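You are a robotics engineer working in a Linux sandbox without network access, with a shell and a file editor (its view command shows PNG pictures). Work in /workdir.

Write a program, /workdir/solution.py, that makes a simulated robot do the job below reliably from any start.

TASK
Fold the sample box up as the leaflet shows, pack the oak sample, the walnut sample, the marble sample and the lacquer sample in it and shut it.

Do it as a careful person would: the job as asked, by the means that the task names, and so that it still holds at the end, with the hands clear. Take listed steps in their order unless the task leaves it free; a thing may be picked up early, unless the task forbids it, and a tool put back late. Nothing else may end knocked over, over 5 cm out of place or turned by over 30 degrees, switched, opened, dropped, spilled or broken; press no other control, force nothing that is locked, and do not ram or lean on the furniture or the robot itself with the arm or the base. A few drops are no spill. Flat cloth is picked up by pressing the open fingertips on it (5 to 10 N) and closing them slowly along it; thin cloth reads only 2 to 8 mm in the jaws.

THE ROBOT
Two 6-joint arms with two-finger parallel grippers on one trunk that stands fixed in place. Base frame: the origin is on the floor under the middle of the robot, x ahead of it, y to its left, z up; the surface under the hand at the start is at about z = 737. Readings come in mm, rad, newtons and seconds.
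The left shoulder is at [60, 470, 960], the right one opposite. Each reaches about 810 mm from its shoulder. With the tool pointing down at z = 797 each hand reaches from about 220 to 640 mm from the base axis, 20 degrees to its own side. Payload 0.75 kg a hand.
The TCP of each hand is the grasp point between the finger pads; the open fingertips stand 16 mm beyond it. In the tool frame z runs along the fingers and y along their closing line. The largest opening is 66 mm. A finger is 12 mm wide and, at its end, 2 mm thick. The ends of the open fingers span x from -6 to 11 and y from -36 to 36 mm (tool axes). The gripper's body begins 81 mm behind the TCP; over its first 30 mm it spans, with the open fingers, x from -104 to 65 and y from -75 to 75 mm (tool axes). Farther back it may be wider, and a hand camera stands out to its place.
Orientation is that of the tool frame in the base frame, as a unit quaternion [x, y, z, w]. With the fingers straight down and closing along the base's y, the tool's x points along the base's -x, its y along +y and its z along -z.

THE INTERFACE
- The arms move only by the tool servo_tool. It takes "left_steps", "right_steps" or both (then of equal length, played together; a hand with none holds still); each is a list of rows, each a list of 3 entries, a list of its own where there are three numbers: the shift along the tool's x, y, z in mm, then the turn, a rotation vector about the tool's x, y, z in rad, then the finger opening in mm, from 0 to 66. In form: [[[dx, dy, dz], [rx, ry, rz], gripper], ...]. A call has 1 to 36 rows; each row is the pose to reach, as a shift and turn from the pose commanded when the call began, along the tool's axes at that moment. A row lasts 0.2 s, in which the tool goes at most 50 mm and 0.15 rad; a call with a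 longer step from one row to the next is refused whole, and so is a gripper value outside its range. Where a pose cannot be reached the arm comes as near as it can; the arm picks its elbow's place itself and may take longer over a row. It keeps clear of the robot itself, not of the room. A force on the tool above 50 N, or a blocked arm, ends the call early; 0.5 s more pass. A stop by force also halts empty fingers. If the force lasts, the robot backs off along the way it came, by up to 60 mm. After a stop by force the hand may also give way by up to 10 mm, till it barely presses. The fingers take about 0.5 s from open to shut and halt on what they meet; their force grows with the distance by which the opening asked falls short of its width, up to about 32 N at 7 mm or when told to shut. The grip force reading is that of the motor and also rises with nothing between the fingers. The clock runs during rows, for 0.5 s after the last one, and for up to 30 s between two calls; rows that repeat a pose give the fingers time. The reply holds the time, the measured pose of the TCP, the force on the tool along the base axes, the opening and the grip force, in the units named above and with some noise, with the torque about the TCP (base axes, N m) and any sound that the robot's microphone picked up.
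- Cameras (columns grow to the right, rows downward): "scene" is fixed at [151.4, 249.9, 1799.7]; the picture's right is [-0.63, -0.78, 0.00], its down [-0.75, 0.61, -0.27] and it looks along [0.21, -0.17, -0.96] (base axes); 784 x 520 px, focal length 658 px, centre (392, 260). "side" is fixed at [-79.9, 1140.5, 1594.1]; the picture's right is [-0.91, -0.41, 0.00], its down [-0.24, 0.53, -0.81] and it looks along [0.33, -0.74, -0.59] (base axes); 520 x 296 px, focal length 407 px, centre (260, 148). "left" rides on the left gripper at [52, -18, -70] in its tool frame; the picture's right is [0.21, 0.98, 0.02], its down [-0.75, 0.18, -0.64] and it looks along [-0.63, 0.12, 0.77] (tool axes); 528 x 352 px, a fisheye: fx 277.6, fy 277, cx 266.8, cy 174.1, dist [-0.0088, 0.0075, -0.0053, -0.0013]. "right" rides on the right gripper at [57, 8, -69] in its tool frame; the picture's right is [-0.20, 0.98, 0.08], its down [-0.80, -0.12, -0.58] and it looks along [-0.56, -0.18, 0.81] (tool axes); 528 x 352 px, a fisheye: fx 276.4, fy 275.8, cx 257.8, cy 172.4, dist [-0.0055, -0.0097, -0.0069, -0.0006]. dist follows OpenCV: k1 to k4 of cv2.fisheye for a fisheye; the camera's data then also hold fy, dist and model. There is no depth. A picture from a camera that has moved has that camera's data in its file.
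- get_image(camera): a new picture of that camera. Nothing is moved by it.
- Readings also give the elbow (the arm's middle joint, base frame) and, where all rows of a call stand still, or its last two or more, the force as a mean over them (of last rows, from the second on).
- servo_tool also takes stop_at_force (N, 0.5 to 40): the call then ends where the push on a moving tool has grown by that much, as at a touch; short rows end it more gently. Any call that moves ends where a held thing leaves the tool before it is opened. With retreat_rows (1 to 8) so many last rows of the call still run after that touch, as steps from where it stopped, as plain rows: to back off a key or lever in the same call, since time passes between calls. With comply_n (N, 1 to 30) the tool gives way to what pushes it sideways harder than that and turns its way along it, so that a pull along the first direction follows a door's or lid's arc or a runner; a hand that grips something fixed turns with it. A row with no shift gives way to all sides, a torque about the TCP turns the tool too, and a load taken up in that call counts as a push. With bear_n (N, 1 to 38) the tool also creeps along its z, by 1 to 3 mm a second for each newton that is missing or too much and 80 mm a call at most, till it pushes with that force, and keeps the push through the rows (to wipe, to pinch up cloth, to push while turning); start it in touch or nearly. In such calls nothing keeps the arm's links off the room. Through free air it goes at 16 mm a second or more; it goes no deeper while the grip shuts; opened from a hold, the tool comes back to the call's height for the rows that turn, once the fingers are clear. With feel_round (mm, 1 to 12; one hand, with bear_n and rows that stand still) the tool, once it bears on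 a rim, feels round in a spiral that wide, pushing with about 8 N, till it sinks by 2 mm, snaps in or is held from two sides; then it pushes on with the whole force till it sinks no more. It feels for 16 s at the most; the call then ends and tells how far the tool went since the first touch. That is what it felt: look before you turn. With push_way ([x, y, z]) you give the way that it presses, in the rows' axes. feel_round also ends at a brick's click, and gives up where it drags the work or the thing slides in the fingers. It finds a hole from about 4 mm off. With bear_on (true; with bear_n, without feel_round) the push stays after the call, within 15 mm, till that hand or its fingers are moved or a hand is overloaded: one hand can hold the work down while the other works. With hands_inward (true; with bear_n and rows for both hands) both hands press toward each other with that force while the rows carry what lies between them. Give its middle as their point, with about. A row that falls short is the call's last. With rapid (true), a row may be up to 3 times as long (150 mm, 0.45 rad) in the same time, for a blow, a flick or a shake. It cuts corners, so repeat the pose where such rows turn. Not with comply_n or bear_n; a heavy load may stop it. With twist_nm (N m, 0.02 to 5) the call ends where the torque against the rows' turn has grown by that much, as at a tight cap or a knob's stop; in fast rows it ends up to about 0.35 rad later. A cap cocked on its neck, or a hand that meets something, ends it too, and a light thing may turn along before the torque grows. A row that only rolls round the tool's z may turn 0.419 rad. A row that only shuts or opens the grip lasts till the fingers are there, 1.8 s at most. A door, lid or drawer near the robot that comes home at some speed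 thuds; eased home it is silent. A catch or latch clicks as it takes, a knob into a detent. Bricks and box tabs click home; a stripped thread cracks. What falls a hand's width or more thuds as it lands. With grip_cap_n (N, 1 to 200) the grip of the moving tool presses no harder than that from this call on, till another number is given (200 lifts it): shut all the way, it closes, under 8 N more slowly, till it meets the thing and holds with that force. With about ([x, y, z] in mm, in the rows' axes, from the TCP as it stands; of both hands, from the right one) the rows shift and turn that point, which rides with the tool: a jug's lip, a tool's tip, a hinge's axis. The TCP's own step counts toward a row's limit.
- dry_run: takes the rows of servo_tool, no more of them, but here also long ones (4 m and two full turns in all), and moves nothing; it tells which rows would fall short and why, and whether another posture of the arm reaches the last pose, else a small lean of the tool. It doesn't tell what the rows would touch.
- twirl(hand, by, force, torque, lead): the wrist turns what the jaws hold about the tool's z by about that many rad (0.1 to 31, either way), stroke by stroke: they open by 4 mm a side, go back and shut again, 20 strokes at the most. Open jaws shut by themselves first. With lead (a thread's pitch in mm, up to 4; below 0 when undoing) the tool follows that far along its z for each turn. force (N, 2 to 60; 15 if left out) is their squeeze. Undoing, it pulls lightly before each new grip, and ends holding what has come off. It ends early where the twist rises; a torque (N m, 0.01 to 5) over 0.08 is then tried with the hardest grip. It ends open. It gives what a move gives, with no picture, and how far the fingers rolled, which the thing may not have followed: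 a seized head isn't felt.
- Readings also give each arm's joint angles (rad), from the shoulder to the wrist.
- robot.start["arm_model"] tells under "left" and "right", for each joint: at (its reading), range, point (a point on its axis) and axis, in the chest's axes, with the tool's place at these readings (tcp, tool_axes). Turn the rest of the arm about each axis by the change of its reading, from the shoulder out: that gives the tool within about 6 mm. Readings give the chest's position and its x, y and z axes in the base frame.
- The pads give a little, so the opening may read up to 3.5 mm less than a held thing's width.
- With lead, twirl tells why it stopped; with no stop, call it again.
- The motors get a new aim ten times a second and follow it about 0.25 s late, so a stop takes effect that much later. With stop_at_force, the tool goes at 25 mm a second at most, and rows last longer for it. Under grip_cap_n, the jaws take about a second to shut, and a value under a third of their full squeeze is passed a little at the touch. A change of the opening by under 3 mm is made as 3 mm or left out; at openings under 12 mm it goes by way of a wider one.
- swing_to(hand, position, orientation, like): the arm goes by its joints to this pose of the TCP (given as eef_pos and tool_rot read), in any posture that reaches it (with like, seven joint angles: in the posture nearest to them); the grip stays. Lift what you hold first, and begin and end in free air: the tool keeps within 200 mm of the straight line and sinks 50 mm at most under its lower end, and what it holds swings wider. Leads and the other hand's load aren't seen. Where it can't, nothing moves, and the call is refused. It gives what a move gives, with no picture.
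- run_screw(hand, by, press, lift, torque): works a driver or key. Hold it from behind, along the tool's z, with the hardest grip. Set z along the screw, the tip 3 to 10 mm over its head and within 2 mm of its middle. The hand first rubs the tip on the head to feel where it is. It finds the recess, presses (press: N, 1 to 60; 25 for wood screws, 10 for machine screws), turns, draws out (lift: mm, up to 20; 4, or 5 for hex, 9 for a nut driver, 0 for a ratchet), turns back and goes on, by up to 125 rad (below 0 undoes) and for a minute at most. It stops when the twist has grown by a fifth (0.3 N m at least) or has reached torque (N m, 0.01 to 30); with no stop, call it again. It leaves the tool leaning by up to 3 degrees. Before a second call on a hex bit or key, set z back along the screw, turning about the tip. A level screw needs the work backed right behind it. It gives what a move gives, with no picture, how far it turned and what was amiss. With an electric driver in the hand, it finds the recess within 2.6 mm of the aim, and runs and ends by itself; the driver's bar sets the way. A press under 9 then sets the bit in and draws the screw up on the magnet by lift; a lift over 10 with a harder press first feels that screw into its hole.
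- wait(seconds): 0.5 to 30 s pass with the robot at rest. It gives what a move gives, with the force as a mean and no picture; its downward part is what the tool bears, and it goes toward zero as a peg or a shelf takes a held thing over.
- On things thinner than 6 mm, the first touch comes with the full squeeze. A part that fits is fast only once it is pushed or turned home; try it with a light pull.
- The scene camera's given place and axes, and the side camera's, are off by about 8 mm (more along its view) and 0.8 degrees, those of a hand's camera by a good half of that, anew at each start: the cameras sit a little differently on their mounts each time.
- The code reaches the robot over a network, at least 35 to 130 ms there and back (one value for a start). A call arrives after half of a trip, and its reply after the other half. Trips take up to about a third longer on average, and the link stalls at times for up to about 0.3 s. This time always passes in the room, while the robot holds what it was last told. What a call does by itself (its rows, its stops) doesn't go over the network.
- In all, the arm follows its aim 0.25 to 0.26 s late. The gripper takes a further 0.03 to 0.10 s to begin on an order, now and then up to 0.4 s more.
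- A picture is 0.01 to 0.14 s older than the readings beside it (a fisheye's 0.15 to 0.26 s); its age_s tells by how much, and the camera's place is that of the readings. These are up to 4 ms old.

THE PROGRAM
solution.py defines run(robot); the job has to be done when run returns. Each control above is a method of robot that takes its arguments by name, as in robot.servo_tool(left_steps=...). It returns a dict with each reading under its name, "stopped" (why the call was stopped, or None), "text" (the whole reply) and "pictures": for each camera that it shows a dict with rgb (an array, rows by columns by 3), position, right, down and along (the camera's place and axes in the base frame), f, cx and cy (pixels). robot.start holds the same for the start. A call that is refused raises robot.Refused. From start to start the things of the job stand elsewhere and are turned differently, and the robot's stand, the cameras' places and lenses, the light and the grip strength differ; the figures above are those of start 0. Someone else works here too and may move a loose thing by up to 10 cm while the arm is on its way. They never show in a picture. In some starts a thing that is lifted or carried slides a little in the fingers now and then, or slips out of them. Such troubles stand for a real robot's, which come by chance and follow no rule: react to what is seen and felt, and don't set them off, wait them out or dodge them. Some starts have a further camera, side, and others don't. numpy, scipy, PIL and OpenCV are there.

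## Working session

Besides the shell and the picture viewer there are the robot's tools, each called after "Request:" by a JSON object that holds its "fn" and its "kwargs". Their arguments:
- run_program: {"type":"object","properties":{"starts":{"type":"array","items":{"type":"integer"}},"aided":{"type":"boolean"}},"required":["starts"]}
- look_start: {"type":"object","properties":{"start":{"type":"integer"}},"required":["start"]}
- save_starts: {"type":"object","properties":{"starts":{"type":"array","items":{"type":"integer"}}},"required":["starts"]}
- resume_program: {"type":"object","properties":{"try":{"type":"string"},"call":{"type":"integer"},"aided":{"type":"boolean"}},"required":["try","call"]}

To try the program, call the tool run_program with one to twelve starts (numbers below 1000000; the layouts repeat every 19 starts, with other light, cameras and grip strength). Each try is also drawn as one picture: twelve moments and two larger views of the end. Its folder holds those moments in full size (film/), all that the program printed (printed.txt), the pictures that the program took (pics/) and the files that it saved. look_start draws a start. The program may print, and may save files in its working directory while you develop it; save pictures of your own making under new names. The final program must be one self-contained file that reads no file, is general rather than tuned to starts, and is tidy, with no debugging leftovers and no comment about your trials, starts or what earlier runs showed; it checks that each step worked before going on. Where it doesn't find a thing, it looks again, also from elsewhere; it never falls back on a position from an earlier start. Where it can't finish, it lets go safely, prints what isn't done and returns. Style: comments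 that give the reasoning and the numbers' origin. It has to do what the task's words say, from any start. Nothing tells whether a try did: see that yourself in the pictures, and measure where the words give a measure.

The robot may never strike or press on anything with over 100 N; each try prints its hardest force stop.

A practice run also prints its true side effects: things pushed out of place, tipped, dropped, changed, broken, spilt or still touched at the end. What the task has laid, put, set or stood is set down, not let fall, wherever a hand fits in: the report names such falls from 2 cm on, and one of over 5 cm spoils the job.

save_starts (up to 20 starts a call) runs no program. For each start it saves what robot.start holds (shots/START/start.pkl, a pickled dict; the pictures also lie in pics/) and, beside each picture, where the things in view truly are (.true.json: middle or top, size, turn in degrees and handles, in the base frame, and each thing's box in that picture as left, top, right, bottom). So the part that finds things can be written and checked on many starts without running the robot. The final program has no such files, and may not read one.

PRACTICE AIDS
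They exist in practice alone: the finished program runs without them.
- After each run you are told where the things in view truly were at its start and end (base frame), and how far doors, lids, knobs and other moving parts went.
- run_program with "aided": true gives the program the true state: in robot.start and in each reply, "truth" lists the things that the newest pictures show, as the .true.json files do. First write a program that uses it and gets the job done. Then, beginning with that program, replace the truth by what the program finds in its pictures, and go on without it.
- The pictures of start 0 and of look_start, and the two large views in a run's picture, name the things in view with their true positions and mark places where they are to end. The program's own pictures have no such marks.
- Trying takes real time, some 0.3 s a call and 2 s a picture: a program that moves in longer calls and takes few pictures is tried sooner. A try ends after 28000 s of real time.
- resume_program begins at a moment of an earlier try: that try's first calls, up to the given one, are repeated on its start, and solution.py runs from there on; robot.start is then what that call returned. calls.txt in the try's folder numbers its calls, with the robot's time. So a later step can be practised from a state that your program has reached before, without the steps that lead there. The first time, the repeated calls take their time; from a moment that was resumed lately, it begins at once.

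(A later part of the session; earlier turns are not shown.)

```bash
cd /workdir && cat src/e_fold.py
```

```text
# ---------------------------------------------------------------- folding

# A crease bends elastically by 14 degrees and yields beyond. Held for some seconds,
# it comes to rest at 0.6 of the farthest angle that it was bent to.
KEPT, SET_TIME = 0.6, 14
LEANS = (0, 10, -10, 20, -20, 30, -30)


def check(bench, panel, low, high):
    if not low <= bench.blank.angle[panel] <= high:
        bench.unsure[panel] = high + 25
        raise Setback(f"the {panel} stands at {bench.blank.angle[panel]:.0f} degrees")


def overbend(bench, panel, rest):
    """How far to bend a crease for it to rest at an angle; farther if it fell short before."""
    short = rest - bench.blank.angle[panel]
    return (rest + (min(short, 8) if short < 25 else 0)) / KEPT


def pry(bench, arm, panel, length, places):
    """Raise a flat panel's edge, `length` beyond its crease, so that a finger gets under it.

    One fingertip presses on the card short of the crease and the other draws the edge
    toward it; then the hand tips over with the edge.
    """
    blank, rig = bench.blank, bench.rig
    _, outward, crease, _ = PANELS[panel]
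    if blank.height(panel) > 12:
        return

    def at(z, tilt, width, along, lean, flip):
        point = level(outward) * (crease + length + spare - OPEN) + level(outward + 90) * along
        return blank.touch(point + UP * z, outward, lean, tilt, flip, width, -1)

    def make(*option):
        return [at(*pose, *option) for pose in ((18, -7, OPEN), *[(2, tilt, 54) for tilt in (2, 15, 28, 42)])]

    def tip(finger):
        return arm.pose.p + finger * way.option[2] * arm.pose.R[:, 1] * arm.width / 2

    def feel(z, tilt, finger):
        rig.move(arm, [at(z, tilt, OPEN, *way.option)], turn=0.05, dwell=1)
        return tip(finger)[2]

    spare = 7  # between the edge and the outer fingertip
    way = bench.alone(f"lift the {panel}", rig.ways(
        arm, make, product(places, range(-30, 31, 5), FLIPS),
        lambda along, lean, flip: 0.05 * abs(along) + 0.6 * abs(lean),
        sample_balls(bench.samples.values()) + [0, 0, 0, 5]))
    bench.reach(way, UP * 60)
    bench.expect({panel: 25})
    for _ in range(3):  # feel for the table with the outer tip and for the card with the inner
        arm.push = -21 * UP
        drop = -feel(8, -7, 1) + feel(CARD, 1, -1)
        DEV.state(bench, f"drop {drop:.1f}", arm)  # DEV
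        if drop > 0.9:
            break
        bench.leave(arm, UP * 10)  # both stood on the card
        spare += 3
        rig.move(arm, [at(18, -7, OPEN, *way.option)])

    def squeeze(tilt, turn=0.03, dwell=0, width=41):
        # The hand follows the inner tip where that has slid, or it would drag the blank.
        # The grip is light: a hard one makes the inner tip slide and the edge slip off.
        pose = at(CARD, tilt, min(arm.width, 59) - max(tilt, 0) / 14, *way.option)
        rig.move(arm, [opened(shifted(pose, (tip(-1) - inner) * [1, 1, 0]), width)],
                 turn=turn, dwell=dwell, grip_cap_n=9)
        DEV.state(bench, f"tipped {tilt:.1f} G{arm.grip:.0f}", arm)  # DEV

    # The jaws shut with the outer tip just off the table, which may end short of it.
    # Then that tip goes right down, to have all of the edge's height to hold on to.
    tilt = -np.degrees(((drop if drop < 4.5 else CARD) - 1) / OPEN)
    rig.move(arm, [at(CARD, tilt, OPEN, *way.option)], turn=0.03)
    inner, outer, away = tip(-1), tip(1), level(outward + blank.yaw)
    squeeze(tilt, dwell=5)
    if (outer - tip(1)) @ away < 2:  # it still sticks to the table
        squeeze(tilt + 0.9, dwell=3)
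    loose = arm.width - 1
    squeeze(tilt - 2, dwell=1, width=loose)
    # An arm that draws in as it tips loses 6 N of its push to the friction in its joints.
    arm.push = -(21 + 6 * ((inner - arm.shoulder) @ away > 0)) * UP - 4 * away
    squeeze(tilt - 1, dwell=1, width=loose)
    squeeze(tilt - 0.8, dwell=4)
    squeeze(18, turn=0.05)
    squeeze(38, turn=0.07)
    rig.wait(5)
    # The jaws open about the inner tip, which presses less, lest they drive it into the table.
    arm.push, held = -10 * UP, arm.pose
    rig.move(arm, [opened(shifted(held, UP + way.option[2] * held.R[:, 1] * more / 2), held.width + more)
                   for more in (0, 0, 4, 8, 12)], dwell=1, grip_cap_n=200)
    bench.leave(arm, UP * 55 + away * 8)
    bench.look(arm, level(outward)[1] * crease)
    if blank.height(panel) <= 12:
        raise Setback(f"the {panel} did not come up")


def fold_side(bench, side):
    """Leaflet, step 2: a finger pushes a side wall up and over."""
    blank, rig, arm = bench.blank, bench.rig, bench.rig.left
    _, outward, crease, _ = PANELS[side]
    pry(bench, arm, side, 48, (0, 30, -30, 60, -60))
    start = np.clip(blank.angle[side] - 20, 7, 60)
    over = np.linspace(92, 138, 5)  # from about 130 on, its ears wedge on the flat walls

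    def make(y, lean, first_tilt, flip):
        def at(angle, r, tilt, less=(0, 0)):
            out, z = r * cos_sin(angle) + CARD / 2 * cos_sin(angle - 90) + (crease, CARD / 2) - less
            return blank.touch(level(outward) * out + (0, y, z), outward, lean, tilt, flip, 60, 1)

        # Up to upright the edge rides on the pad, 11 mm above its tip; then the tip pushes.
        return [at(start, 53, first_tilt),
                *[at(max(angle, start + 10), 48, first_tilt, (4, 11)) for angle in (19, 35, 50, 65, 80)],
                *[at(angle, 37, 0) for angle in over]]

    if not 71 < blank.angle[side] < 100:
        ways = rig.ways(arm, make, product((25, 45, 65), LEANS, (-8, 0), FLIPS),
                        lambda y, lean, tilt, flip: 0.1 * y + 0.15 * abs(lean) + tilt, sample_balls(bench.samples.values()))
        # The wall comes far over the floor, so the holding fingers stand off the middle.
        ways = [way._replace(balls=np.vstack([way.balls, blank.folded({side: 125}).balls()])) for way in ways]
        way = bench.held(f"fold the {side}", ways, on_card(-40, -60, -105, x=-14 * level(outward)[0]), [0])
        bench.reach(way, UP * 60)
        bench.expect({side: 79})
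        inward = -level(outward + blank.yaw)
        arm.push = 2 * inward
        rig.move(arm, way.poses[1:7], step=5)
        arm.push = 3 * inward - 4 * UP
        rig.move(arm, way.poses[7:], step=5)
        rig.insist(arm, tipped(outward + blank.yaw, -over[-1])[:, 2])
        DEV.state(bench, "over", arm)  # DEV
        rig.wait(SET_TIME)
        arm.push = np.zeros(3)
        # On the way back the inner finger frees the wall, should its ears have wedged.
        astride = shifted(way.poses[7], -21 * inward - 9 * UP)
        rig.move(arm, way.poses[-2:6:-1] + [astride, opened(shifted(astride, -17 * inward), 36)],
                 step=8, dwell=1, touching=True)
        bench.leave(arm, UP * 45)
        bench.look(arm, 0)
    check(bench, side, 71, 100)


def fold_ear(bench, ear):
    """Leaflet, step 3: jaws that do not quite grip turn an ear in about its crease."""
    blank, rig = bench.blank, bench.rig
    side = PANELS[ear].parent
    back = PANELS[ear].outward > 0
    # A back ear that is short of square jams the back wall; the front wall pushes its own in.
    arm, rest, least = (rig.left, 93, 87) if back else (rig.right, 86, 76)
    edge = (level(PANELS[side].outward) * 137.5 + level(PANELS[ear].outward) * 118)[:2]
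    over = overbend(bench, ear, rest)

    def make(lean, flip):
        def at(angle, lead, width, side_at=blank.angle[side]):
            def pinch(angles):
                return blank.folded(angles).pinch(ear, edge, PANELS[side].outward, 0, flip, width)

            top = pinch({ear: angle, side: side_at}).p
            R = tipped(bearing(arm.shoulder - top), lean) @ pinch({ear: angle + lead, side: 90}).R
            return Pose(top + 13 * R[:, 2], R, width)

        # The side is first pulled out a little, or the ear would catch on the flat wall's edge.
        # Last it is drawn upright, as friction then keeps it 5 degrees steeper.
        start = blank.angle[ear]
        first = [at(angle, lead, 9, 73) for angle, lead in ((-3, 0), (0, 18), (25, 18)) if start < 20]
        return [at(start, 0, 36), at(start, 0, 9), *first,
                *[at(angle, 18, 9) for angle in np.linspace(max(start, 40), over, 7)],
                at(135, 18, 9, 90), at(115, 12, 9, 90), at(108, 5, 16, 88), at(100, 0, 28, 85)]

    if blank.angle[ear] < least:
        ways = rig.ways(arm, make, product((0, 8, 15, 22, 30), FLIPS), lambda lean, flip: 0.7 * lean)
        spots = on_card(-40, -60, -105) if back else on_card(40, 65, 110, 150)
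        way = bench.held(f"fold the {ear}", ways, spots, [edge[1]])
        bench.reach(way, UP * 40)
        bench.expect({ear: rest})
        rig.move(arm, way.poses[1:2], dwell=3, grip_cap_n=200)
        rig.move(arm, way.poses[2:-4], step=6, touching=True)
        rig.insist(arm)
        DEV.state(bench, "over", arm)  # DEV
        rig.wait(SET_TIME)
        rig.move(arm, way.poses[-4:], step=8, dwell=2, touching=True)
        bench.leave(arm, UP * 40)
        bench.look(arm, edge[1] * 0.7)
    check(bench, ear, least, 110)


def front_strip(wall, curl, along, off):
    """Point in the box frame, `along` the inner wall and `off` its outer face.

    `wall` is the front wall's angle and `curl` the sum of the two creases at its top,
    of which the outer one takes about a third.
    """
    top = curl / 3
    out, z = (48.1 * cos_sin(wall) + 6.9 * cos_sin(wall + top) + along * cos_sin(wall + curl)
              + off * cos_sin(wall + curl - 90))
    return vec(0, -86.5 - out, CARD / 2 + z)


def straddle(blank, rear, front, lean, flip):
    """The pose with one fingertip on each of two points in the box's middle plane."""
    tilt = bearing((front - rear)[1:] * [-1, 1])
    return blank.touch(rear, -90, lean, tilt, flip, norm(front - rear), -1)


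def fold_front(bench):
    """Leaflet, steps 4 and 5: raise the front wall, roll it over the ears and lock it.

    The back of one finger pushes the strip up and over. Then the other finger backs
    the wall, and the jaws close the inner wall on it.
    """
    blank, rig, arm = bench.blank, bench.rig, bench.rig.right
    creases = ("front wall", "wall top", "inner wall")
    if blank.angle["wall top"] > 70:  # it has clicked home already
        return
    pry(bench, arm, "inner wall", 46.5, (0,))

    def make(x, lean, flip):
        # The strip may start half folded. The fingertip leads it once it slopes by less than
        # 36 degrees, and keeps the wall short of upright, or that would wedge between the sides.
        wall_now, curl_now = blank.angle["front wall"], max(sum(map(blank.angle.get, creases[1:])), 25)
        path = [(0, curl_now - 18, 54, -40, 0), (0, curl_now - 10, 37, -40, 0)] + [
            (wall, max(curl, curl_now), along, tilt, width) for wall, curl, along, tilt, width in (
                (10, 32, 33, -40, 20), (25, 38, 32, -38, 50), (40, 44, 32, -36, 62), (57, 48, 32, -36, 62),
                (72, 52, 33, -36, 62), (84, 55, 35, -36, 62), (86, 72, 37, -36, 62), (84, 95, 37, -36, 62))]
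        rising = [blank.touch(front_strip(max(wall, wall_now), curl, along, 3), -90, lean, tilt, flip, width, -1)
                  for wall, curl, along, tilt, width in path]
        if curl_now > 95:  # a push on the inner wall would only curl it more: push the wall itself
            rising = [blank.touch(front_strip(wall, 0, -27, 1.5), -90, lean, -40, flip, OPEN, 1)
                      for wall in np.linspace(wall_now - 10, 80, len(path))]
        closing = [straddle(blank, front_strip(89 - short, max(curl, curl_now), 37, 1.5) + (0, -1, 3),
                            vec(0, -88 - short, 19.5), lean, flip)
                   for curl, short in ((105, 7), (120, 7), (135, 7), (150, 6), (165, 4), (180, 2))]
        # It works off the middle, to leave room for the other hand on the wall.
        return [shifted(pose, level(blank.yaw) * x) for pose in (*rising, *closing, rocked(blank, closing[-1], 18))]

    def press(lean, tilt, flip):
        R = rot_z(blank.yaw) @ hand_axes(0, lean, tilt, flip)
        return [Pose(blank.to_base((-60, -82.5, z)) - back * R[:, 2], R, 0)  # the soft arm is commanded to the last
                for z, back in ((62, 25), (62, 0), (53, 0), (25, 0))]

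    bench.rest(arm)
    presses = rig.ways(rig.left, press, product((12, 20, 28), (20, 26, 34, 42), FLIPS),
                       lambda lean, tilt, flip: 0.5 * abs(lean - 18) + 0.5 * abs(tilt - 26))
    ways, thumbs = [], {}
    for way in rig.ways(arm, make, product((35, 48, 60), LEANS, FLIPS), lambda x, lean, flip: 0.4 * x + 0.6 * abs(lean),
                        sample_balls(bench.samples.values())):
        # The other hand holds the floor down for the first 13 poses and is on the wall at the last.
        balls = np.split(way.balls, len(way.poses))
        beside = [thumb for thumb in presses if rig.apart(arm, balls[-1], thumb.balls) > -4]
        if beside:
            thumbs[way.option] = rig.best(beside, "press on the front wall")
            ways.append(way._replace(balls=np.vstack(balls[:13]), cost=way.cost + thumbs[way.option].cost))
    way = bench.held("fold the front wall", ways, on_card(40, 65, 110), [-110])
    DEV.mark(bench, 9, "front")  # DEV
    bench.reach(way, -55 * way.poses[0].R[:, 2])
    bench.expect(dict(zip(creases, (65, 25, 80))))
    rig.clicks = 0
    rig.move(arm, way.poses[1:8], step=6, touching=True, grip_cap_n=200)
    DEV.state(bench, "up", arm)  # DEV
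    # The ears are in the way till they have been pressed down. The jaws must wait for that,
    # or the fingertip would slide up to the crease, where it has no leverage.
    arm.push = -6 * UP
    for pose in way.poses[8:-1]:
        if pose is way.poses[-5]:
            bench.rest(bench.holder)
        for part in between(arm.goal, [pose], 6, 0.1):
            rig.move(arm, [part])
            arm.push = -UP * np.interp(arm.pose.p[2] - part.p[2], [0, 6, 14], [3, 7, 22])
        DEV.state(bench, "curl", arm)  # DEV
    rig.move(arm, [opened(arm.goal, 0)], dwell=3)
    DEV.state(bench, "pinch", arm)  # DEV
    pinched = arm.pose
    if 5 < pinched.width < 21:
        lock_front(bench, thumbs[way.option])
    arm.push = np.zeros(3)
    if rig.clicks:
        blank.angle.update({panel: 89.5 for panel in PANELS if "side" in panel or "front" in panel or panel in creases})
        bench.unsure = {}
        rig.move(arm, [opened(arm.goal, 30), opened(pinched, 30)], dwell=2, touching=True)
    else:
        rig.move(arm, way.poses[-2:8:-1], step=6, touching=True)
    bench.leave(arm, UP * 65)
    bench.look(arm, -60)
    if not rig.clicks:
        raise Setback("the front wall's tabs did not click home")
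    check(bench, "front wall", 80, 100)


def rocked(blank, pose, angle):
    """Shut jaws on the front wall, tipped inward about its top."""
    return swung(opened(pose, 0), blank.to_base((0, -88, 49)), tipped(blank.yaw + 90, angle))


def lock_front(bench, thumb):
    """Get the pinched inner wall's tabs down into their slots, which takes some 30 N.

    The left fingertips press on the wall's top, and rocking the right jaws drags it down.
    """
    blank, rig, arm = bench.blank, bench.rig, bench.rig.right
    pinched = arm.pose
    blank.place = blank.to_base((0, blank.to_box(pinched.p)[1] + 83.5, 0))  # the box has followed the jaws
    blank.angle.update({"front wall": 90, "wall top": 57, "inner wall": 123})
    thumb = thumb._replace(poses=thumb.make(*thumb.option)[1:])
    bench.reach(thumb, -25 * thumb.poses[0].R[:, 2])
    rig.move(thumb.arm, thumb.poses[1:2], step=3, touching=True)
    DEV.state(bench, f"thumb {thumb.option}", thumb.arm)  # DEV
    rig.bear_down(thumb.arm)
    DEV.state(bench, "thumb", thumb.arm)  # DEV
    arm.push = -10 * UP
    # Rocking back, the jaws slip and get a tighter hold.
    for back, forth in ((0, 14), (-4, 18), (-4, 18), (-4, 22), (-4, 18)):
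        locked = rig.clicks > 1
        rig.move(arm, [rocked(blank, pinched, back), rocked(blank, pinched, forth)], turn=0.05, dwell=3)
        DEV.state(bench, f"rock {forth} L{thumb.arm.force:.0f}", arm)  # DEV
        rig.wait(SET_TIME)
        DEV.state(bench, "thumb", thumb.arm)  # DEV
        if locked:  # the stroke after the click takes the tabs fully home
            break
    bench.leave(thumb.arm, 9 * UP - 25 * thumb.arm.goal.R[:, 2])
    bench.rest(thumb.arm)


def lid_slope(blank):
    """The lid's angle with the table: 0 when flat, 180 when shut."""
    return blank.angle["back wall"] + blank.angle["lid"]


def lid_point(blank, along, panel="lid"):
    """The point of the box frame on the outside of lid or flap, `along` from its crease."""
    R, shift = blank.frames()[panel]
    return blank.to_box(R @ vec(0, PANELS[panel].crease + along, 0) + shift)


def look_at_lid(blank):
    return lid_point(blank, 110)[1:]


BOX_HOLDS = [*on_card(0, -25), WALL_TOP]


def raise_back_wall(bench):
    """Leaflet, step 6: lift the lid by its flap; the back wall's crease, being farthest, yields.

    The right hand holds the front wall. It first tips the box by that, which lifts the
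    flap far enough off the table for the left jaws to get round it.
    """
    blank, rig, arm, holder = bench.blank, bench.rig, bench.rig.left, bench.rig.right

    def hold(lean, flip):
        pose = blank.touch(vec(0, -83.3, 20), -90, lean, 0, flip, 30)
        return [pose, swung(opened(pose, 6.5), blank.to_base((0, -88, 0)), tipped(blank.yaw - 90, 6))]

    def make(lean, flip):
        def at(wall, lid, slope, width=7):
            angles = {"back wall": wall, "lid": lid, "flap": slope - wall - lid}
            return blank.folded(angles).pinch("flap", (0, 316), 90, lean, flip, width)

        # The hand clears the table at 45 degrees and stays within reach up to 75.
        start = max(blank.angle["back wall"], 0) + 5
        first = at(start, 0, 45, OPEN)
        return [shifted(first, level(blank.yaw + 90) * 55), first,
                *[at(start + (90 - start) * part, 6 * part, 45 + 30 * part) for part in np.linspace(0, 1, 10)],
                at(72, 3, 66), at(56, 2, 56), at(42, 2, 48), at(42, 2, 48, 50)]

    if blank.angle["back wall"] < 28:
        options = list(product((0, 15, -15, 30, -30), FLIPS))
        grip = bench.alone("hold the front wall", rig.ways(holder, hold, options, lambda lean, flip: abs(lean)))
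        bench.reach(grip, UP * 50)
        way = rig.best(rig.ways(arm, make, options, lambda lean, flip: 0.3 * abs(lean)), "raise the back wall")
        bench.reach(way, UP * 40)
        bench.expect({"back wall": 38, "lid": 3, "flap": 3})
        rig.move(holder, [opened(holder.goal, 6.5)], dwell=3, touching=True, grip_cap_n=200)
        rig.move(holder, grip.poses[1:], turn=0.03, dwell=2)
        DEV.state(bench, f"tipped {DEV.truth.get('flap', {}).get('centre')}", holder)  # DEV
        rig.move(arm, way.poses[1:2], step=8, dwell=1)
        DEV.state(bench, "round", arm)  # DEV
        rig.move(arm, way.poses[2:3], step=2, dwell=3, touching=True, grip_cap_n=200)
        DEV.state(bench, "grip", arm)  # DEV
        holder.push = -8 * UP
        rig.move(holder, [opened(grip.poses[0], 6.5)], turn=0.03)
        rig.move(arm, way.poses[3:-4], step=12, touching=True)
        DEV.state(bench, "over", arm)  # DEV
        rig.wait(SET_TIME)
        rig.move(arm, way.poses[-4:], step=12, dwell=3, touching=True)
        bench.leave(arm, -45 * arm.goal.R[:, 2])
        holder.push = np.zeros(3)
        rig.move(holder, grip.poses[:1], dwell=2, touching=True)
        bench.leave(holder, UP * 50)
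        bench.look(arm, *look_at_lid(blank))
    check(bench, "back wall", 28, 100)


def fold_in_jaws(bench, panel, point, rest, least, lid_to=None):
    """Leaflet, step 7: grip a wing or the flap of the raised lid and turn it with the hand.

    The lid would dodge a push, but not a twist. It may be led to the slope `lid_to`
    meanwhile, to keep the hand within reach.
    """
    blank, rig, arm = bench.blank, bench.rig, bench.rig.left
    over = overbend(bench, panel, rest)

    def make(first_lean, last_lean, flip):
        start, wall = blank.angle[panel], blank.angle["back wall"]
        low = wall if lid_to is None else min(wall, lid_to - blank.angle["lid"])

        def at(angle, wall, width=0):
            lean = np.interp(angle, [80, 160], [first_lean, last_lean])
            return blank.folded({panel: angle, "back wall": wall}).pinch(panel, point, 90, lean, flip, width)

        end = min(wall, low + 12)
        return [at(start, wall, 50),
                *[at(start + (over - start) * part, wall + (low - wall) * part) for part in np.linspace(0, 1, 9)],
                at((over + rest) / 2, low), at(rest, end), at(rest, end, 30)]

    if blank.angle[panel] < least:
        # A hand that leans away from a wing's crease has more room between wing and lid.
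        ways = rig.ways(arm, make, product(range(-18, 19, 9), range(-45, 46, 9), FLIPS),
                        lambda first, last, flip: 0.2 * abs(first) + 1.2 * abs(last + 36 * np.sign(point[0])))
        way = bench.held(f"fold the {panel}", ways, BOX_HOLDS, look_at_lid(blank))
        bench.reach(way, -(360 - point[1]) * way.poses[0].R[:, 2])
        bench.expect({**{name: blank.angle[name] for name in ("back wall", "lid", "flap")}, panel: rest})
        rig.move(arm, way.poses[1:2], dwell=4, touching=True, grip_cap_n=200)
        DEV.state(bench, "grip", arm)  # DEV
        rig.move(arm, way.poses[2:-3], step=8, touching=True)
        DEV.state(bench, "over", arm)  # DEV
        rig.wait(SET_TIME)
        rig.move(arm, way.poses[-3:], step=8, dwell=3, touching=True)
        bench.leave(arm, -(360 - point[1]) * arm.goal.R[:, 2])
        bench.look(arm, *look_at_lid(blank))
    check(bench, panel, least, 110)


def lid_at(blank, slope, flap=None):
    """The box with its lid at a slope; the back wall gives way first, up to upright."""
    wall = min(slope - max(blank.angle["lid"], 6), 90)
    return blank.folded({"back wall": wall, "lid": slope - wall, "flap": flap or blank.angle["flap"]})


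AJAR = 150  # the lid's slope at which the wings are in and the flap is well above the wall


def shut_lid(bench):
    """Leaflet, step 8: bring the lid over, tuck the flap in and press the lid flush."""
    blank, rig = bench.blank, bench.rig
    if lid_slope(blank) < 168:
        swing_lid_over(bench)
        DEV.mark(bench, len(STEPS) - 1, "swung")  # DEV
        tuck_flap(bench)
    else:
        press_lid(bench)
    bench.look(rig.right, -40, 50, spread=125, height=160)  # from low down, a raised lid sticks out
    if not 176 < lid_slope(blank) < 186:
        raise Setback("the lid is not flush")


def swing_lid_over(bench):
    """Two left fingertips push the lid over from behind, and keep it ajar."""
    blank, rig, arm = bench.blank, bench.rig, bench.rig.left

    def make(last_lean, flip):
        return [blank.touch(lid_point(lid_at(blank, slope), 95), 0, np.interp(slope, [40, AJAR], [62, last_lean]), 0, flip)
                for slope in np.linspace(min(lid_slope(blank), AJAR) - 10, AJAR, 12)]

    swept = np.vstack([lid_at(blank, slope).balls() for slope in (120, 135, AJAR)])
    swept = swept[swept[:, 2] > blank.place[2] + 80]
    ways = [way._replace(balls=np.vstack([way.balls, swept]))
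            for way in rig.ways(arm, make, product((48, 58), FLIPS))]
    way = bench.held("swing the lid over", ways, [WALL_TOP], look_at_lid(blank))
    bench.reach(way, -70 * way.poses[0].R[:, 2])
    bench.expect({"back wall": 88, "lid": AJAR - 90})
    rig.move(arm, way.poses[1:], step=10, touching=True)
    DEV.state(bench, "over", arm)  # DEV
    bench.leave(bench.holder, -50 * bench.holder.goal.R[:, 2])
    bench.release()
    bench.look(rig.right, -70, 70)
    if lid_slope(blank) < AJAR - 9:
        raise Setback("a wing has caught on a side wall")


def tuck_flap(bench):
    """One right fingertip takes the lid over, the other bends the flap in behind the front wall.

    The flap has to be past 96 degrees to get in. It then springs back against the wall,
    which holds the lid shut.
    """
    blank, rig, arm, stop = bench.blank, bench.rig, bench.rig.right, bench.rig.left

    def make(lean, flip):
        def on_lid(slope):
            return blank.touch(lid_point(lid_at(blank, slope), 140), -90, lean, -18, flip, OPEN, -1)

        def on_both(slope, flap):
            box = lid_at(blank, slope, flap)
            return straddle(blank, lid_point(box, 140), lid_point(box, 23, "flap"), lean, flip)

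        return [on_lid(AJAR - 7), on_lid(158),
                on_both(158, 70), on_both(158, 95), on_both(158, 118), on_both(165, 118), on_both(171, 112),
                *pressing(blank, lean, flip)]

    def behind(lean, flip):
        return [blank.touch(vec(0, y, z), 0, lean, 0, flip) for y, z in ((112, 6), (97, 3), (97, 0))]

    way = rig.best(rig.ways(arm, make, product(LEANS, FLIPS), lambda lean, flip: 0.4 * abs(lean)), "tuck the flap in")
    backing = rig.best(rig.ways(stop, behind, product((45, 55), FLIPS), lambda lean, flip: 0.1 * lean), "back the box")
    bench.reach(way, -30 * way.poses[0].R[:, 2])
    bench.expect({"back wall": 90, "lid": 68})
    rig.move(arm, way.poses[1:2], step=6, touching=True, grip_cap_n=200)
    DEV.state(bench, "low", arm)  # DEV
    # The tuck pushes the box backward, so the left fingertips go and stand behind it.
    bench.leave(stop, -70 * stop.goal.R[:, 2])
    bench.reach(backing, -70 * backing.poses[0].R[:, 2])
    rig.move(stop, backing.poses[1:2], step=5, touching=True)
    stop.push = -12 * UP
    rig.move(stop, backing.poses[2:])
    DEV.state(bench, "stop", stop)  # DEV
    arm.push = 5 * level(blank.yaw + 90) - 2 * UP
    rig.move(arm, way.poses[2:5], step=4, dwell=2)
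    rig.insist(arm)
    DEV.state(bench, "bent", arm)  # DEV
    rig.move(arm, way.poses[5:7], step=4)
    DEV.state(bench, "in", arm)  # DEV
    press_flush(bench, way)
    bench.leave(stop, -70 * stop.goal.R[:, 2])
    bench.rest(stop)


def pressing(blank, lean, flip):
    """One fingertip on the lid and one on the front wall, since the lid has no stop of its own."""
    return [straddle(blank, vec(0, -53, lid), vec(0, -83, wall), lean, flip) for lid, wall in ((64, 56), (51, 51))]


def press_lid(bench):
    """Press down a lid that has crept up with its flap still in."""
    way = bench.alone("press the lid", bench.rig.ways(
        bench.rig.right, lambda lean, flip: pressing(bench.blank, lean, flip), product(LEANS, FLIPS),
        lambda lean, flip: 0.4 * abs(lean)))
    bench.rig.travel(way.arm, shifted(way.poses[0], UP * 45), way.q, bench.things())
    press_flush(bench, way)


def press_flush(bench, way):
    rig, arm = bench.rig, way.arm
    arm.push = -6 * UP
    rig.move(arm, way.poses[-2:], step=4)
    rig.insist(arm, UP)
    DEV.state(bench, "flush", arm)  # DEV
    rig.wait(SET_TIME)
    bench.blank.angle["flap"] = 90
    bench.expect({"back wall": 90, "lid": 90})
    bench.leave(arm, UP * 50)
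```

```bash
cd /workdir && cat src/d_bench.py src/g_run.py src/z_dev.py
```

```text
# ---------------------------------------------------------------- looking and reaching

FLIPS = (1, -1)
CAMERA_ON_HAND = vec(52, 0, -84)  # from the fingertips, near enough for aiming it


def view_pose(arm, eye, target, roll):
    """Pose of a hand whose camera is at `eye` and sees `target` beyond the fingertips."""
    line = eye - target
    R = (tipped(bearing(line), np.degrees(np.arccos(line[2] / norm(line))))
         @ hand_axes(bearing(arm.shoulder - target) - 90 + roll) @ rot_y(20))
    return Pose(eye - R @ CAMERA_ON_HAND, R, OPEN)


class Bench:
    """What is known of the things on the table, and the moves that all steps share."""

    def __init__(self, robot):
        self.rig = Rig(robot)
        self.blank = Blank((0, 0, TABLE_Z), 0)
        self.table = None
        self.samples, self.packed, self.put_aside = {}, {}, set()
        self.sightings, self.touches = [], []  # of the blank, for the calibration
        self.scene_camera = None  # its corrected place and axes
        self.unsure = {}  # creases worked on since the last look, with their largest angles
        self.last_look = self.rig.left, 0, 20
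        self.holder = None  # the arm that holds the box down

    def things(self):
        return np.vstack([self.blank.balls(), sample_balls(self.samples.values())])

    def picture(self, arm=None):
        camera = arm.name if arm else "scene"
        view = View(self.rig.call("get_image", camera=camera)["pictures"][camera], self.rig, arm)
        if not arm and self.scene_camera:
            view.p, view.R = self.scene_camera
            view.develop()
        rim, outward, _ = self.blank.rim()
        view.learn_colours(self.table.bare(self.blank) if self.table else WORK_AREA.at_height(TABLE_Z),
                           (rim - 10 * outward)[None])
        return view

    def view_from(self, arm, eye, target, roll=0):
        """A picture from as near to `eye` as the arm gets."""
        def make(nearer, higher, turn):
            place = eye + level(bearing(arm.shoulder - eye)) * (too_far + nearer) + UP * higher
            return [view_pose(arm, place, target, roll + turn)]

        too_far = max(norm((eye - arm.shoulder)[:2]) - 620, 0)
        way = self.rig.best(self.rig.ways(
            arm, make, product((0, 30, 60, 100, 150, 210), (0, 60, 120), (0, 40, -40, 80, -80)),
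            lambda nearer, higher, turn: 0.1 * (nearer + higher) + 0.05 * abs(turn), self.things()), "look")
        self.rig.travel(arm, way.poses[0], way.q, self.things())
        return self.picture(arm)

    def survey(self, stations):
        """Picture and touch the blank with both hands, and calibrate the arms on it."""
        rig, blank, views = self.rig, self.blank.folded({}), []
        for arm in rig.arms:
            self.rest(rig.other(arm))
            for y, height, roll in stations:
                views.append(self.view_from(arm, blank.to_base((0, y, height)), blank.to_base((0, y, 0)), roll))
        if not self.table:
            search_blank(views, blank, range(-180, 180, 4))
        sightings = self.sightings + [(view, blank) for view in views]
        matched, due = calibrate(rig, sightings, self.touches, (40, 30, 20, 10, 5, 3))
        DEV.log("survey", matched, due, DEV.off(blank))  # DEV
        if matched < max(500, 0.7 * due):
            raise Setback("the blank was not recognised")
        self.sightings = sightings
        self.blank.place, self.blank.yaw, rig.table_z = blank.place.copy(), blank.yaw, blank.place[2]
        for arm in rig.arms[::-1]:
            self.touch_card(arm)
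        self.rest(arm)
        calibrate(rig, sightings, self.touches, (5, 3, 3))
        DEV.log("survey", DEV.off(blank), [round(a.forward(r + a.offset)[0][2] - 6 * abs(a.forward(r + a.offset)[1][2, 0]) - blank.place[2] - CARD, 1) for a, r in self.touches])  # DEV
        DEV.save("sightings", (freeze(self), freeze([v for v, _ in self.sightings]), [(id(k), freeze(k)) for _, k in self.sightings], DEV.truth))  # DEV
        self.blank.place, self.blank.yaw, rig.table_z = blank.place.copy(), blank.yaw, blank.place[2]
        for arm in rig.arms:
            q = arm.posture(Pose(vec(400, 0, 780), hand_axes(0), OPEN))  # where the hands meet
            arm.drift = (arm.balls(q - arm.offset, OPEN) - arm.balls(q, OPEN))[:, :3].mean(axis=0) - arm.shift
        for view in views:
            view.develop()
        return views

    def touch_card(self, arm):
        """Pictures leave the fingertips' height some 4 mm in doubt; a touch settles that."""
        def make(y, lean, flip):
            point = vec(0, y, CARD)
            closing = bearing(self.blank.to_box(arm.shoulder) - point) - 90
            return [self.blank.touch(point + UP * z, closing, lean, 0, flip, 0) for z in (15, -2)]

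        ways = self.rig.ways(arm, make, product((-140, -110, -40, 40, 110, 200), (0, 15, 30), FLIPS),
                             lambda y, lean, flip: 0.5 * lean + 0.02 * abs(y), self.things())
        if ways:
            way = self.alone("touch the card", ways)
            self.reach(way, UP * 60)
            arm.push = -10 * UP
            self.rig.move(arm, way.poses[1:], step=4, dwell=1)
            self.touches.append((arm, arm.reading))
            DEV.state(self, "touch", arm)  # DEV
            self.leave(arm, UP * 80)

    def expect(self, angles):
        """Note where creases should come to rest; the next look measures them."""
        for panel, angle in angles.items():
            self.unsure[panel] = max(angle + 25, self.blank.angle[panel] + 10, self.unsure.get(panel, 0))
        self.blank.angle.update(angles)

    def look(self, arm, y, z=20, spread=80, height=240):
        """Measure the box from two places over a point on its middle line."""
        self.last_look = arm, y, z, spread, height
        eyes = [self.blank.to_base((x, y + aside * arm.side, z + height))
                for x, aside in ((-spread, -30), (spread, 70))]
        eyes.sort(key=lambda eye: norm(eye - arm.goal.p))
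        views = [self.view_from(arm, eye, self.blank.to_base((0, y, z))) for eye in eyes]
        DEV.before(self, views)  # DEV
        found = self.blank.folded({})
        share = track(views, found, self.unsure, self.table)
        guesses = []
        if share < 0.88:  # it may have been shifted
            guesses = [self.blank.slid(level(angle) * 28, 0, UP) for angle in range(0, 360, 60)]
        if share < 0.65:
            guesses.append(self.blank.folded({}))
            search_blank(views + [self.picture()], guesses[-1], self.blank.yaw + np.arange(-60, 61, 4))
        to_beat = max(share + 0.07, 0.68)
        for guess in guesses:
            matched = track(views, guess, self.unsure, self.table)
            if matched > to_beat:
                found, share, to_beat = guess, matched, matched
        DEV.after(found, share)  # DEV
        if share < 0.5:
            raise Setback("the box was not recognised")
        self.blank.place, self.blank.yaw, self.blank.angle = found.place, found.yaw, found.angle
        self.unsure = {}

    def rest(self, arm):
        """Take a hand out of the other's way and out of the scene camera's sight."""
        if arm is self.holder:
            self.release()

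        def make(y, z):
            return [Pose(vec(290, y * arm.side, z), hand_axes(90), OPEN)]

        way = self.rig.best(self.rig.ways(arm, make, product((380, 480), (960, 1040)),
                                          lambda y, z: 0.02 * (y + z), self.things()), "rest")
        if norm(arm.goal.p - way.poses[0].p) > 20:
            self.rig.travel(arm, way.poses[0], way.q, self.things())

    def reach(self, way, offset):
        """Travel to a place `offset` from a way's first pose, then go straight to that."""
        arm, first = way.arm, way.poses[0]
        self.rig.travel(arm, arm.drawn_in(shifted(first, offset)), way.q, self.things())
        self.rig.move(arm, [first], step=15)
        self.rig.settle(arm)

    def skim(self, arm, poses):
        """Feel for the table at the first pose, then go on just above it.

        The fingertips are grippy, so one that drags on the table jams and has to be raised.
        """
        arm.push = -12 * UP
        self.rig.move(arm, poses[:1], dwell=1)
        arm.push, height = np.zeros(3), arm.pose.p[2] - arm.goal.p[2] + 0.6
        trim, last = -0.6, poses[0]
        for pose in between(arm.goal, poses[1:], 12, 0.1):
            for _ in range(4):
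                self.rig.move(arm, [shifted(pose, UP * (height + trim))], step=6, turn=0.04, touching=True)
                lag = arm.pose.p - pose.p
                trim = np.clip(trim - 0.6 * (lag[2] - height), -4, 4)
                if norm(lag[:2]) < 5.5:
                    break
                height += 0.3
                self.rig.move(arm, [shifted(last, UP * (height + trim + 3)), shifted(last, UP * (height + trim))],
                              touching=True)
            else:
                raise Setback("a finger jams on the table")
            last = pose

    def drag(self, arm, poses):
        """Come down on card at the first pose, then go on with a light pressure on it."""
        self.rig.move(arm, poses[:1], step=5, touching=True)
        arm.push = -8 * UP
        self.rig.move(arm, poses[:1])
        height = arm.pose.p[2] - arm.goal.p[2]
        for pose in between(arm.goal, poses[1:], 15, 0.1):
            self.rig.move(arm, [shifted(pose, UP * height)], step=6)
            if norm(arm.pose.p - arm.goal.p) > 11:
                raise Setback("the blank does not slide")

    def leave(self, arm, offset):
        arm.push = np.zeros(3)
        self.rig.move(arm, [arm.drawn_in(shifted(arm.goal, offset))], step=12, touching=True)

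    def release(self):
        if self.holder:
            arm, self.holder = self.holder, None
            self.leave(arm, UP * (self.blank.place[2] + 80 - arm.goal.p[2]))

    def alone(self, purpose, ways):
        """Choose among the ways of a one-handed step, with the other hand at rest."""
        self.release()
        if ways:
            arm = max(ways, key=lambda way: self.rig.merit(way, way.margin)).arm
            self.rest(self.rig.other(arm))
            ways = [way for way in ways if way.arm is arm]
        return self.rig.best(ways, purpose)

    def holds(self, arm, spots):
        """Ways to press both fingertips on one of some spots of the box frame, the first ones best."""
        def make(spot, closing, lean, flip, width):
            pose = self.blank.touch(vec(*spot), closing, lean * arm.side, 0, flip, width)
            return [shifted(pose, UP * 10), pose]

        return self.rig.ways(
            arm, make, product(spots, (0, 30 * arm.side), (0, 15, 28, 40, 50), FLIPS, (OPEN, 24)),
            lambda spot, closing, lean, flip, width: 3 * spots.index(spot) + 0.05 * lean - 0.1 * width,
            self.things()[norm(self.things()[:, :3] - self.blank.to_base(WALL_TOP)) > 60]
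            if WALL_TOP in spots else self.things())

    def held(self, purpose, ways, spots, look_at):
        """Choose a way and a hold that keep clear of each other, and hold the box down.

        Returns the way as it is after a look at the box in that hold.
        """
        rig = self.rig
        holder = rig.other(rig.best(ways, purpose).arm)
        holds = self.holds(holder, spots)
        if not holds:
            raise OutOfReach(f"no hand reaches to hold the box to {purpose}")

        def in_place(hold):
            return (self.holder is holder and norm(hold.poses[1].p - holder.goal.p) < 12
                    and abs(hold.q - holder.goal_q).max() < 0.12 and hold.poses[1].width == holder.goal.width)

        def room(way, hold):
            return min(way.margin, hold.margin + 10, rig.apart(way.arm, way.balls, hold.balls) + 10)

        way, hold = max(product(ways, holds), key=lambda pair: (
            rig.merit(pair[0], room(*pair)) - pair[1].cost + 10 * in_place(pair[1])))
        DEV.log("held", purpose, way.option, round(way.margin), hold.option, round(hold.margin), round(room(way, hold)), in_place(hold))  # DEV
        if room(way, hold) < -10:
            raise OutOfReach(f"the hands are in each other's way to {purpose}")
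        if not in_place(hold):
            self.rest(way.arm)
            self.release()
            self.reach(hold, UP * (70 - hold.option[0][2]))
            self.holder, holder.push = holder, -UP * HOLD_FORCE
            rig.move(holder, hold.poses[1:])
            self.look(way.arm, *look_at)
        return way._replace(poses=way.make(*way.option))

    def withdraw(self, arm):
        if arm is not self.holder and (arm.goal.p[2] < self.blank.place[2] + 60
                                       or gap(arm.balls(arm.q, arm.width), self.things()) < 15):
            arm.push = np.zeros(3)
            self.rig.move(arm, [opened(shifted(arm.pose, UP * 2), arm.width + 20)],
                          dwell=2, touching=True, grip_cap_n=200)
            self.leave(arm, 20 * UP - 50 * arm.goal.R[:, 2])
        self.rest(arm)

    def let_go(self):
        """Free both hands from whatever they touch: the holding one last, unless it is in the way."""
        first, last = sorted(self.rig.arms, key=lambda arm: arm is self.holder)
        try:
            self.withdraw(first)
            self.withdraw(last)
        except Setback:
            self.withdraw(last)
            self.withdraw(first)


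HOLD_FORCE = 22  # the table's friction then takes some 10 N sideways
WALL_TOP = (0, -83, 51)  # the middle of the locked front wall's top


def on_card(*ys, x=0):
    return [(x, y, 2) for y in ys]


# ---------------------------------------------------------------- the job

def refine_calibration(bench):
    """Add close views of the blank where the hands will work on it."""
    bench.survey([(-130, 220, 0), (0, 300, 70), (200, 230, -60)])


# What to do, where the box has to be for it, and how.
STEPS = [
    ("find the blank and the samples", None, take_stock),
    ("calibrate the hands", LEFT_PLACE, refine_calibration),
    *[(f"fold the {side}", LEFT_PLACE, fold_side, side) for side in SIDES],
    *[(f"fold the {ear}", LEFT_PLACE, fold_ear, ear) for ear in ("right back ear", "left back ear")],
    ("calibrate the hands again", RIGHT_PLACE, refine_calibration),
    *[(f"fold the {ear}", RIGHT_PLACE, fold_ear, ear) for ear in ("right front ear", "left front ear")],
    ("fold and lock the front wall", RIGHT_PLACE, fold_front),
    ("raise the back wall", RIGHT_PLACE, raise_back_wall),
    ("fold the right wing", RIGHT_PLACE, fold_in_jaws, "right wing", (120, 266), 96, 86),
    ("fold the left wing", RIGHT_PLACE, fold_in_jaws, "left wing", (-120, 266), 96, 86),
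    ("fold the flap", RIGHT_PLACE, fold_in_jaws, "flap", (0, 318), 68, 55, 25),
    *[(f"pack the {name} sample", None, pack, name) for name in SAMPLE_COLOURS],
    ("shut the box", None, shut_lid),
]


def attempt(bench, place, step, *arguments):
    """Do a step; after a setback let go, see how the box stands and try again."""
    leeway = 25
    for tries_left in range(5, -1, -1):
        try:
            if tries_left < 5:
                bench.let_go()
                if bench.table:
                    bench.look(*bench.last_look)
            if place:
                slide_box(bench, place, leeway)
            return step(bench, *arguments)
        except Setback as setback:
            DEV.log("SETBACK", setback)  # DEV
            if DEV.give_up(setback): raise GiveUp(setback)  # DEV
            if not tries_left:
                raise GiveUp(setback) from None
            if isinstance(setback, OutOfReach) or tries_left < 5:
                leeway = 10


def run(robot):
    bench = Bench(robot)
    bench = DEV.begin(bench)  # DEV
    for index, (what, *how) in enumerate(STEPS):
        if DEV.step(bench, index, what): continue  # DEV
        try:
            attempt(bench, *how)
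        except GiveUp as reason:
            print(f"Could not {what}: {reason}.")
            break  # DEV
            print("Not done:", "; ".join(entry[0] for entry in STEPS[index:]))
            break
    try:
        bench.let_go()
    except Setback as setback:
        print(f"The hands could not be drawn back: {setback}.")
import pickle, time, zlib, base64, traceback
def freeze(o,top=False):
    if isinstance(o,Arm) and not top: return ('@arm',o.name)
    if isinstance(o,Rig): return ('@rig',[freeze(a.__dict__) for a in o.arms],{k:v for k,v in o.__dict__.items() if k not in('robot','arms','left','right')})
    if isinstance(o,View): return ('@obj','View',freeze({k:v for k,v in o.__dict__.items() if k in 'arm rgb focal centre fisheye p R robot_balls reading width on_tool'.split()}))
    if isinstance(o,(Bench,Blank,Table)): return ('@obj',type(o).__name__,freeze({k:v for k,v in o.__dict__.items() if k!='sightings'}))
    if isinstance(o,Way): return None
    if hasattr(o,'_fields'): return ('@nt',type(o).__name__,[freeze(x) for x in o])
    if isinstance(o,dict): return {k:freeze(v) for k,v in o.items()}
    if isinstance(o,(list,tuple)): return type(o)(freeze(x) for x in o)
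    if isinstance(o,np.ndarray): return o.astype(np.float16) if o.size>20000 and o.dtype==float else o.copy()
    return o
def thaw(o,C):
    if isinstance(o,tuple) and o and isinstance(o[0],str) and o[0][:1]=='@':
        if o[0]=='@arm': return getattr(C['rig'],o[1])
        if o[0]=='@nt': return globals()[o[1]](*thaw(o[2],C))
        if o[0]=='@rig':
            r=C['rig']=Rig.__new__(Rig); r.__dict__.update(o[2]); r.robot=C.get('robot'); r.arms=[Arm.__new__(Arm) for _ in o[1]]; r.left,r.right=r.arms
            for a,d in zip(r.arms,o[1]): a.__dict__.update(thaw(d,C))
            return r
        k=globals()[o[1]]; x=k.__new__(k); x.__dict__.update(thaw(o[2],C))
        if k is Bench: [a.__dict__.setdefault('drift',np.zeros(3)) for a in x.rig.arms]
        if k is Bench: x.sightings=[]; x.__dict__.setdefault('touches',[]); x.__dict__.setdefault('put_aside',set()); x.unsure=x.unsure if isinstance(x.unsure,dict) else {n:x.blank.angle[n]+25 for n in x.unsure}
        return x
    if isinstance(o,dict): return {k:thaw(v,C) for k,v in o.items()}
    if isinstance(o,(list,tuple)): return type(o)(thaw(x,C) for x in o)
    if isinstance(o,np.ndarray) and o.dtype==np.float16: return o.astype(float)
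    return o
def abbr(n): return dict(flap='FL',lid='L').get(n) or ''.join(w[0] for w in n.split()).upper()
class Dev:
    n=0; truth={}; f=None; t=0; STATE=None; first=0; last=99; cheat=False; k=0; match=None; quiet=('plan press','plan look','plan rest','plan take','plan fold','plan raise','plan swing')
    def log(s,*a):
        if ' '.join(map(str,a[:2])).startswith(s.quiet): return
        if s.f is None: s.f=open('log.txt','w')
        with np.printoptions(precision=1,suppress=True,linewidth=250): print(f'#{s.n}',*a,file=s.f,flush=True)
    def reply(s,control,r):
        s.n+=1; s.t=r.get('t',s.t); s.take(r); s.force={k:r.get(k+'_force',s.force.get(k)) for k in('left','right','left_grip','right_grip')}
        for l in r['text'].split('\n'):
            if l and not l.startswith(('t:','left_','right_','chest','left joints','right joints','taken','stops so far','every row')): s.log('!!',control,l[:160])
    def take(s,r):
        s.fresh={t['name'].replace('sample box ','').replace('lid ',''):dict(t,n=s.n) for t in r.get('truth',[])}; s.truth=dict(s.truth,**s.fresh)
    def save(s,name,obj): open(name+'.pkz','wb').write(zlib.compress(pickle.dumps(obj),1))
    def slow(s,b,arm,poses,cams=(),**k):
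        for i,p in enumerate(poses):
            b.rig.move(arm,[p],**k); s.state(b,f'{i} F{np.round(s.force[arm.name]).astype(int)}',arm)
            for c in cams: b.rig.call('get_image',camera=c)
    jf=None
    def moved(s,a,free):
        if s.jf is None: s.jf=open('joints.txt','w')
        print(s.n,a.side,int(free),int(a.command_known),*np.r_[a.goal_q,a.q,a.command+a.offset,a.heading,a.trim,a.push,a.lead(a.q,0)].round(5),file=s.jf,flush=True)
    def mark(s,b,i,name): s.save(name,(freeze(b),i,s.n,s.truth))
    force={}
    def begin(s,b):
        s.take(b.rig.robot.start)
        if s.STATE:
            st,s.first,s.n,s.truth=pickle.loads(zlib.decompress(base64.b64decode(s.STATE))); b=thaw(st,dict(robot=b.rig.robot))
        return b
    def step(s,b,i,what):
        if not s.first<=i<=s.last+1: return True
        s.save(f'state_{i}',(freeze(b),i,s.n,s.truth)); s.log('=====',i,what,f't={s.t:.0f}'); return i>s.last
    setbacks=0; patience=4
    def give_up(s,e):
        s.setbacks+='sample' not in str(e); return s.setbacks>=s.patience
    def off(s,k):
        t=s.truth.get('sample box')
        if not t: return ''
        d=-k.to_box(vec(*t['centre'][:2],t['foot_top_z'][0]))
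        return f"err {d[0]:.0f},{d[1]:.0f},{d[2]:.0f},{wrap(k.yaw-t['yaw']):.0f}".replace('-0','0')+(f" tilt{t['tilt']}" if t['tilt'] else '')
    said={}; pull=0; tips=False
    def angles(s,k=None):
        out=[]
        for n in PANELS:
            t=s.fresh.get(n,{}).get('now')
            if t is None: continue
            bad=k and abs(k.angle[n]-t)>3.5
            if abs(t-s.said.get(n,0))>1.9 or bad: s.said[n]=t; out.append(f"{abbr(n)}={t:.0f}"+(f"(est {k.angle[n]:.0f})" if bad else ''))
        return ' '.join(out)
    def state(s,b,tag,a):
        B=rot_z(b.blank.yaw); f=lambda v:','.join(str(round(x)) for x in v)
        s.log(' ',tag,f'lag {f((a.pose.p-a.goal.p)@B)} push {f(a.push@B)} w{a.width:.1f} F{a.force:.0f}',s.off(b.blank),s.angles(),*([b.blank.to_box(a.pose.p+k*a.pose.R[:,1]*a.width/2) for k in(1,-1)] if s.tips else []))
    def sample(s,name,x,old):
        t=s.truth.get(name+' sample'); s.log('  sample',name,x.p[:2],'moved',round(norm(x.p-old)),round(float(x.score),2),*(['err',x.p[:2]-t['centre'][:2],round(wrap(2*(x.yaw-t['yaw']))/2)] if t else []))
    def before(s,b,views):
        s.fresh={k:t for k,t in s.truth.items() if t['n']>s.n-2*len(views)}
        s.save(f'look_{s.n:04d}',(freeze(b),freeze(views),s.truth,list(s.fresh)))
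        if s.cheat:
            for n in PANELS:
                if 'now' in s.fresh.get(n,{}): b.blank.angle[n]=float(s.fresh[n]['now'])*(abs(s.fresh[n]['now'])>1)
            if 0<b.blank.angle['wall top']+b.blank.angle['inner wall']<50: b.blank.angle['inner wall']+=b.blank.angle['wall top']; b.blank.angle['wall top']=0
            b.unsure={}
    def after(s,k,share):
        est=' '.join(f"{abbr(n)}={k.angle[n]:.0f}" for n in PANELS if abs(k.angle[n]-s.said.get(n,0))>1.9)
        s.log('  look',f'{share:.2f}',k.place[:2].round(),round(k.yaw),s.off(k),s.angles(k) if s.truth else est)
        if not s.truth: s.said.update(k.angle)
DEV=Dev()
```

```bash
cd /workdir && cat dev/r.sh; cat dev/sum.py | head -60; for s in 5 8 11 12; do echo "== $s"; grep -n -i "setback\|tight\|refus" runs/108_start$s/log.txt | head -12; done
```

```text
#!/bin/bash
# r.sh RUN START from to
awk -F'[# ]' -v a=$3 -v b=$4 '$2>=a && $2<=b' /workdir/runs/$(printf %03d $((10#$1)))_start$2/log.txt | sed -E 's/ push [^ ]+//; s/\(the read.*//; s/servo_tool stopped in row.*left the tool.*/slip/; s/(WT|IW)=[0-9]+\(est (79|100)\)//g; s/  +/ /g' | cut -c1-170; echo
"""sum.py first_run_number [last] : compact summaries"""
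import sys,glob,re
a=int(sys.argv[1]); z=int(sys.argv[2]) if sys.argv[2:] else 9999
for d in sorted(glob.glob('/workdir/runs/*')):
    if not a<=int(d.split('/')[-1][:3])<=z: continue
    try: L=open(d+'/log.txt').read().splitlines()
    except OSError: print(d,'no log'); continue
    out=[]; step=0; low=1; pushes=0; e=0
    for l in L:
        w=l.split()
        if '=====' in l: step=w[2]
        elif 'SETBACK' in l: out.append(f"\n  [{step}]{w[0]} "+re.sub(r'stopped in row.*limit|\(the read.*','',l.split('SETBACK ')[1])[:70])
        elif w[1]=='look':
            if float(w[2])<0.65: out.append(f'[{step}]{w[0]} share {w[2]}')
            m=re.search(r'err (-?\d+),(-?\d+)',l)
            if m and int(step)>1: e=max(e,abs(int(m[1])),abs(int(m[2])))
        elif w[1]=='pushed': pushes+=1
        elif w[1]=='tight': out.append(f'[{step}]tight{max(map(int,re.findall(r"-?[0-9]+",l.split("[")[1])))}')
        elif w[1] in('over','pinch','rock','bent','flush'): out+= [(w[1][0] if w[1]!='over' else '')+x.replace('=','') for x in re.findall(r'\b(?:[LR][SW]|[LR][BF]E|FL)=1\d\d' if w[1] in('over','bent') else r'\bL=\d+' if w[1]=='flush' else r'WT=\d+',l)]
    print('##',d.split('/')[-1],'last step',step,'pushes',pushes,'maxerr',e,' '.join(out))
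== 5
45:#182 SETBACK a finger jams on the table
163:#655 tight travel left [-111, -12, -113, -12, -14]
172:#670 SETBACK the left arm was stopped: out of reach
175:#672 SETBACK the right arm was stopped: out of reach
177:#681 tight travel right [3, -10, -9, -6, 1]
196:#753 SETBACK the front wall's tabs did not click home
219:#828 SETBACK the front wall's tabs did not click home
246:#926 tight travel left [-8, -9, -11, -9, -11]
260:#944 SETBACK the left arm was stopped: out of reach
== 8
67:#237 SETBACK something is in the left hand's way
72:#254 SETBACK the left arm was stopped: stopped in row 5 (left hand): the force on the tool passed its limit at 50 N (the readings are from after the stop); the commanded pose is now the measured one
103:#394 SETBACK the blank does not slide
145:#536 tight travel left [-10, -11, -12, -11, -13]
156:#550 SETBACK the left arm was stopped: out of reach
159:#552 SETBACK the right arm was stopped: out of reach
161:#561 tight travel right [-1, -9, -1, -11, -2]
184:#642 tight travel left [-14, -15, -116, -15, -17]
198:#660 SETBACK the left arm was stopped: out of reach
== 11
134:#505 tight travel left [-10, -11, -12, -11, -13]
143:#517 SETBACK the left arm was stopped: out of reach
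145:#526 tight travel right [3, -8, 2, -7, 2]
160:#575 tight travel left [-8, -9, -10, -9, -11]
174:#593 SETBACK the left arm was stopped: out of reach
177:#595 SETBACK the right arm was stopped: out of reach
197:#667 tight travel left [0, -1, -3, -1, -3]
210:#690 tight travel left [-8, 2, -12, -6, -7]
212:#691 SETBACK the left arm was stopped: stopped in row 4 (left hand): the arm was blocked (arm near the other arm); the commanded pose is now the measured one
229:#748 tight travel left [0, -1, -3, -1, -3]
242:#773 tight travel left [-7, 3, -11, -6, -7]
244:#774 SETBACK the left arm was stopped: stopped in row 4 (left hand): the arm was blocked (arm near the other arm); the commanded pose is now the measured one
== 12
30:#98 SETBACK the marble sample slipped out of the fingers
93:#340 SETBACK the left side did not come up
167:#613 SETBACK no hand reaches to fold the front wall
188:#681 tight travel left [-99, 2, -18, 2, 0]
197:#695 SETBACK the left arm was stopped: out of reach
199:#698 SETBACK swing_to was refused: it found no way there; nothing moved
203:#706 tight travel left [-133, -127, -154, 4, -12]
238:#841 SETBACK the front wall's tabs did not click home
265:#937 SETBACK the front wall's tabs did not click home
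```

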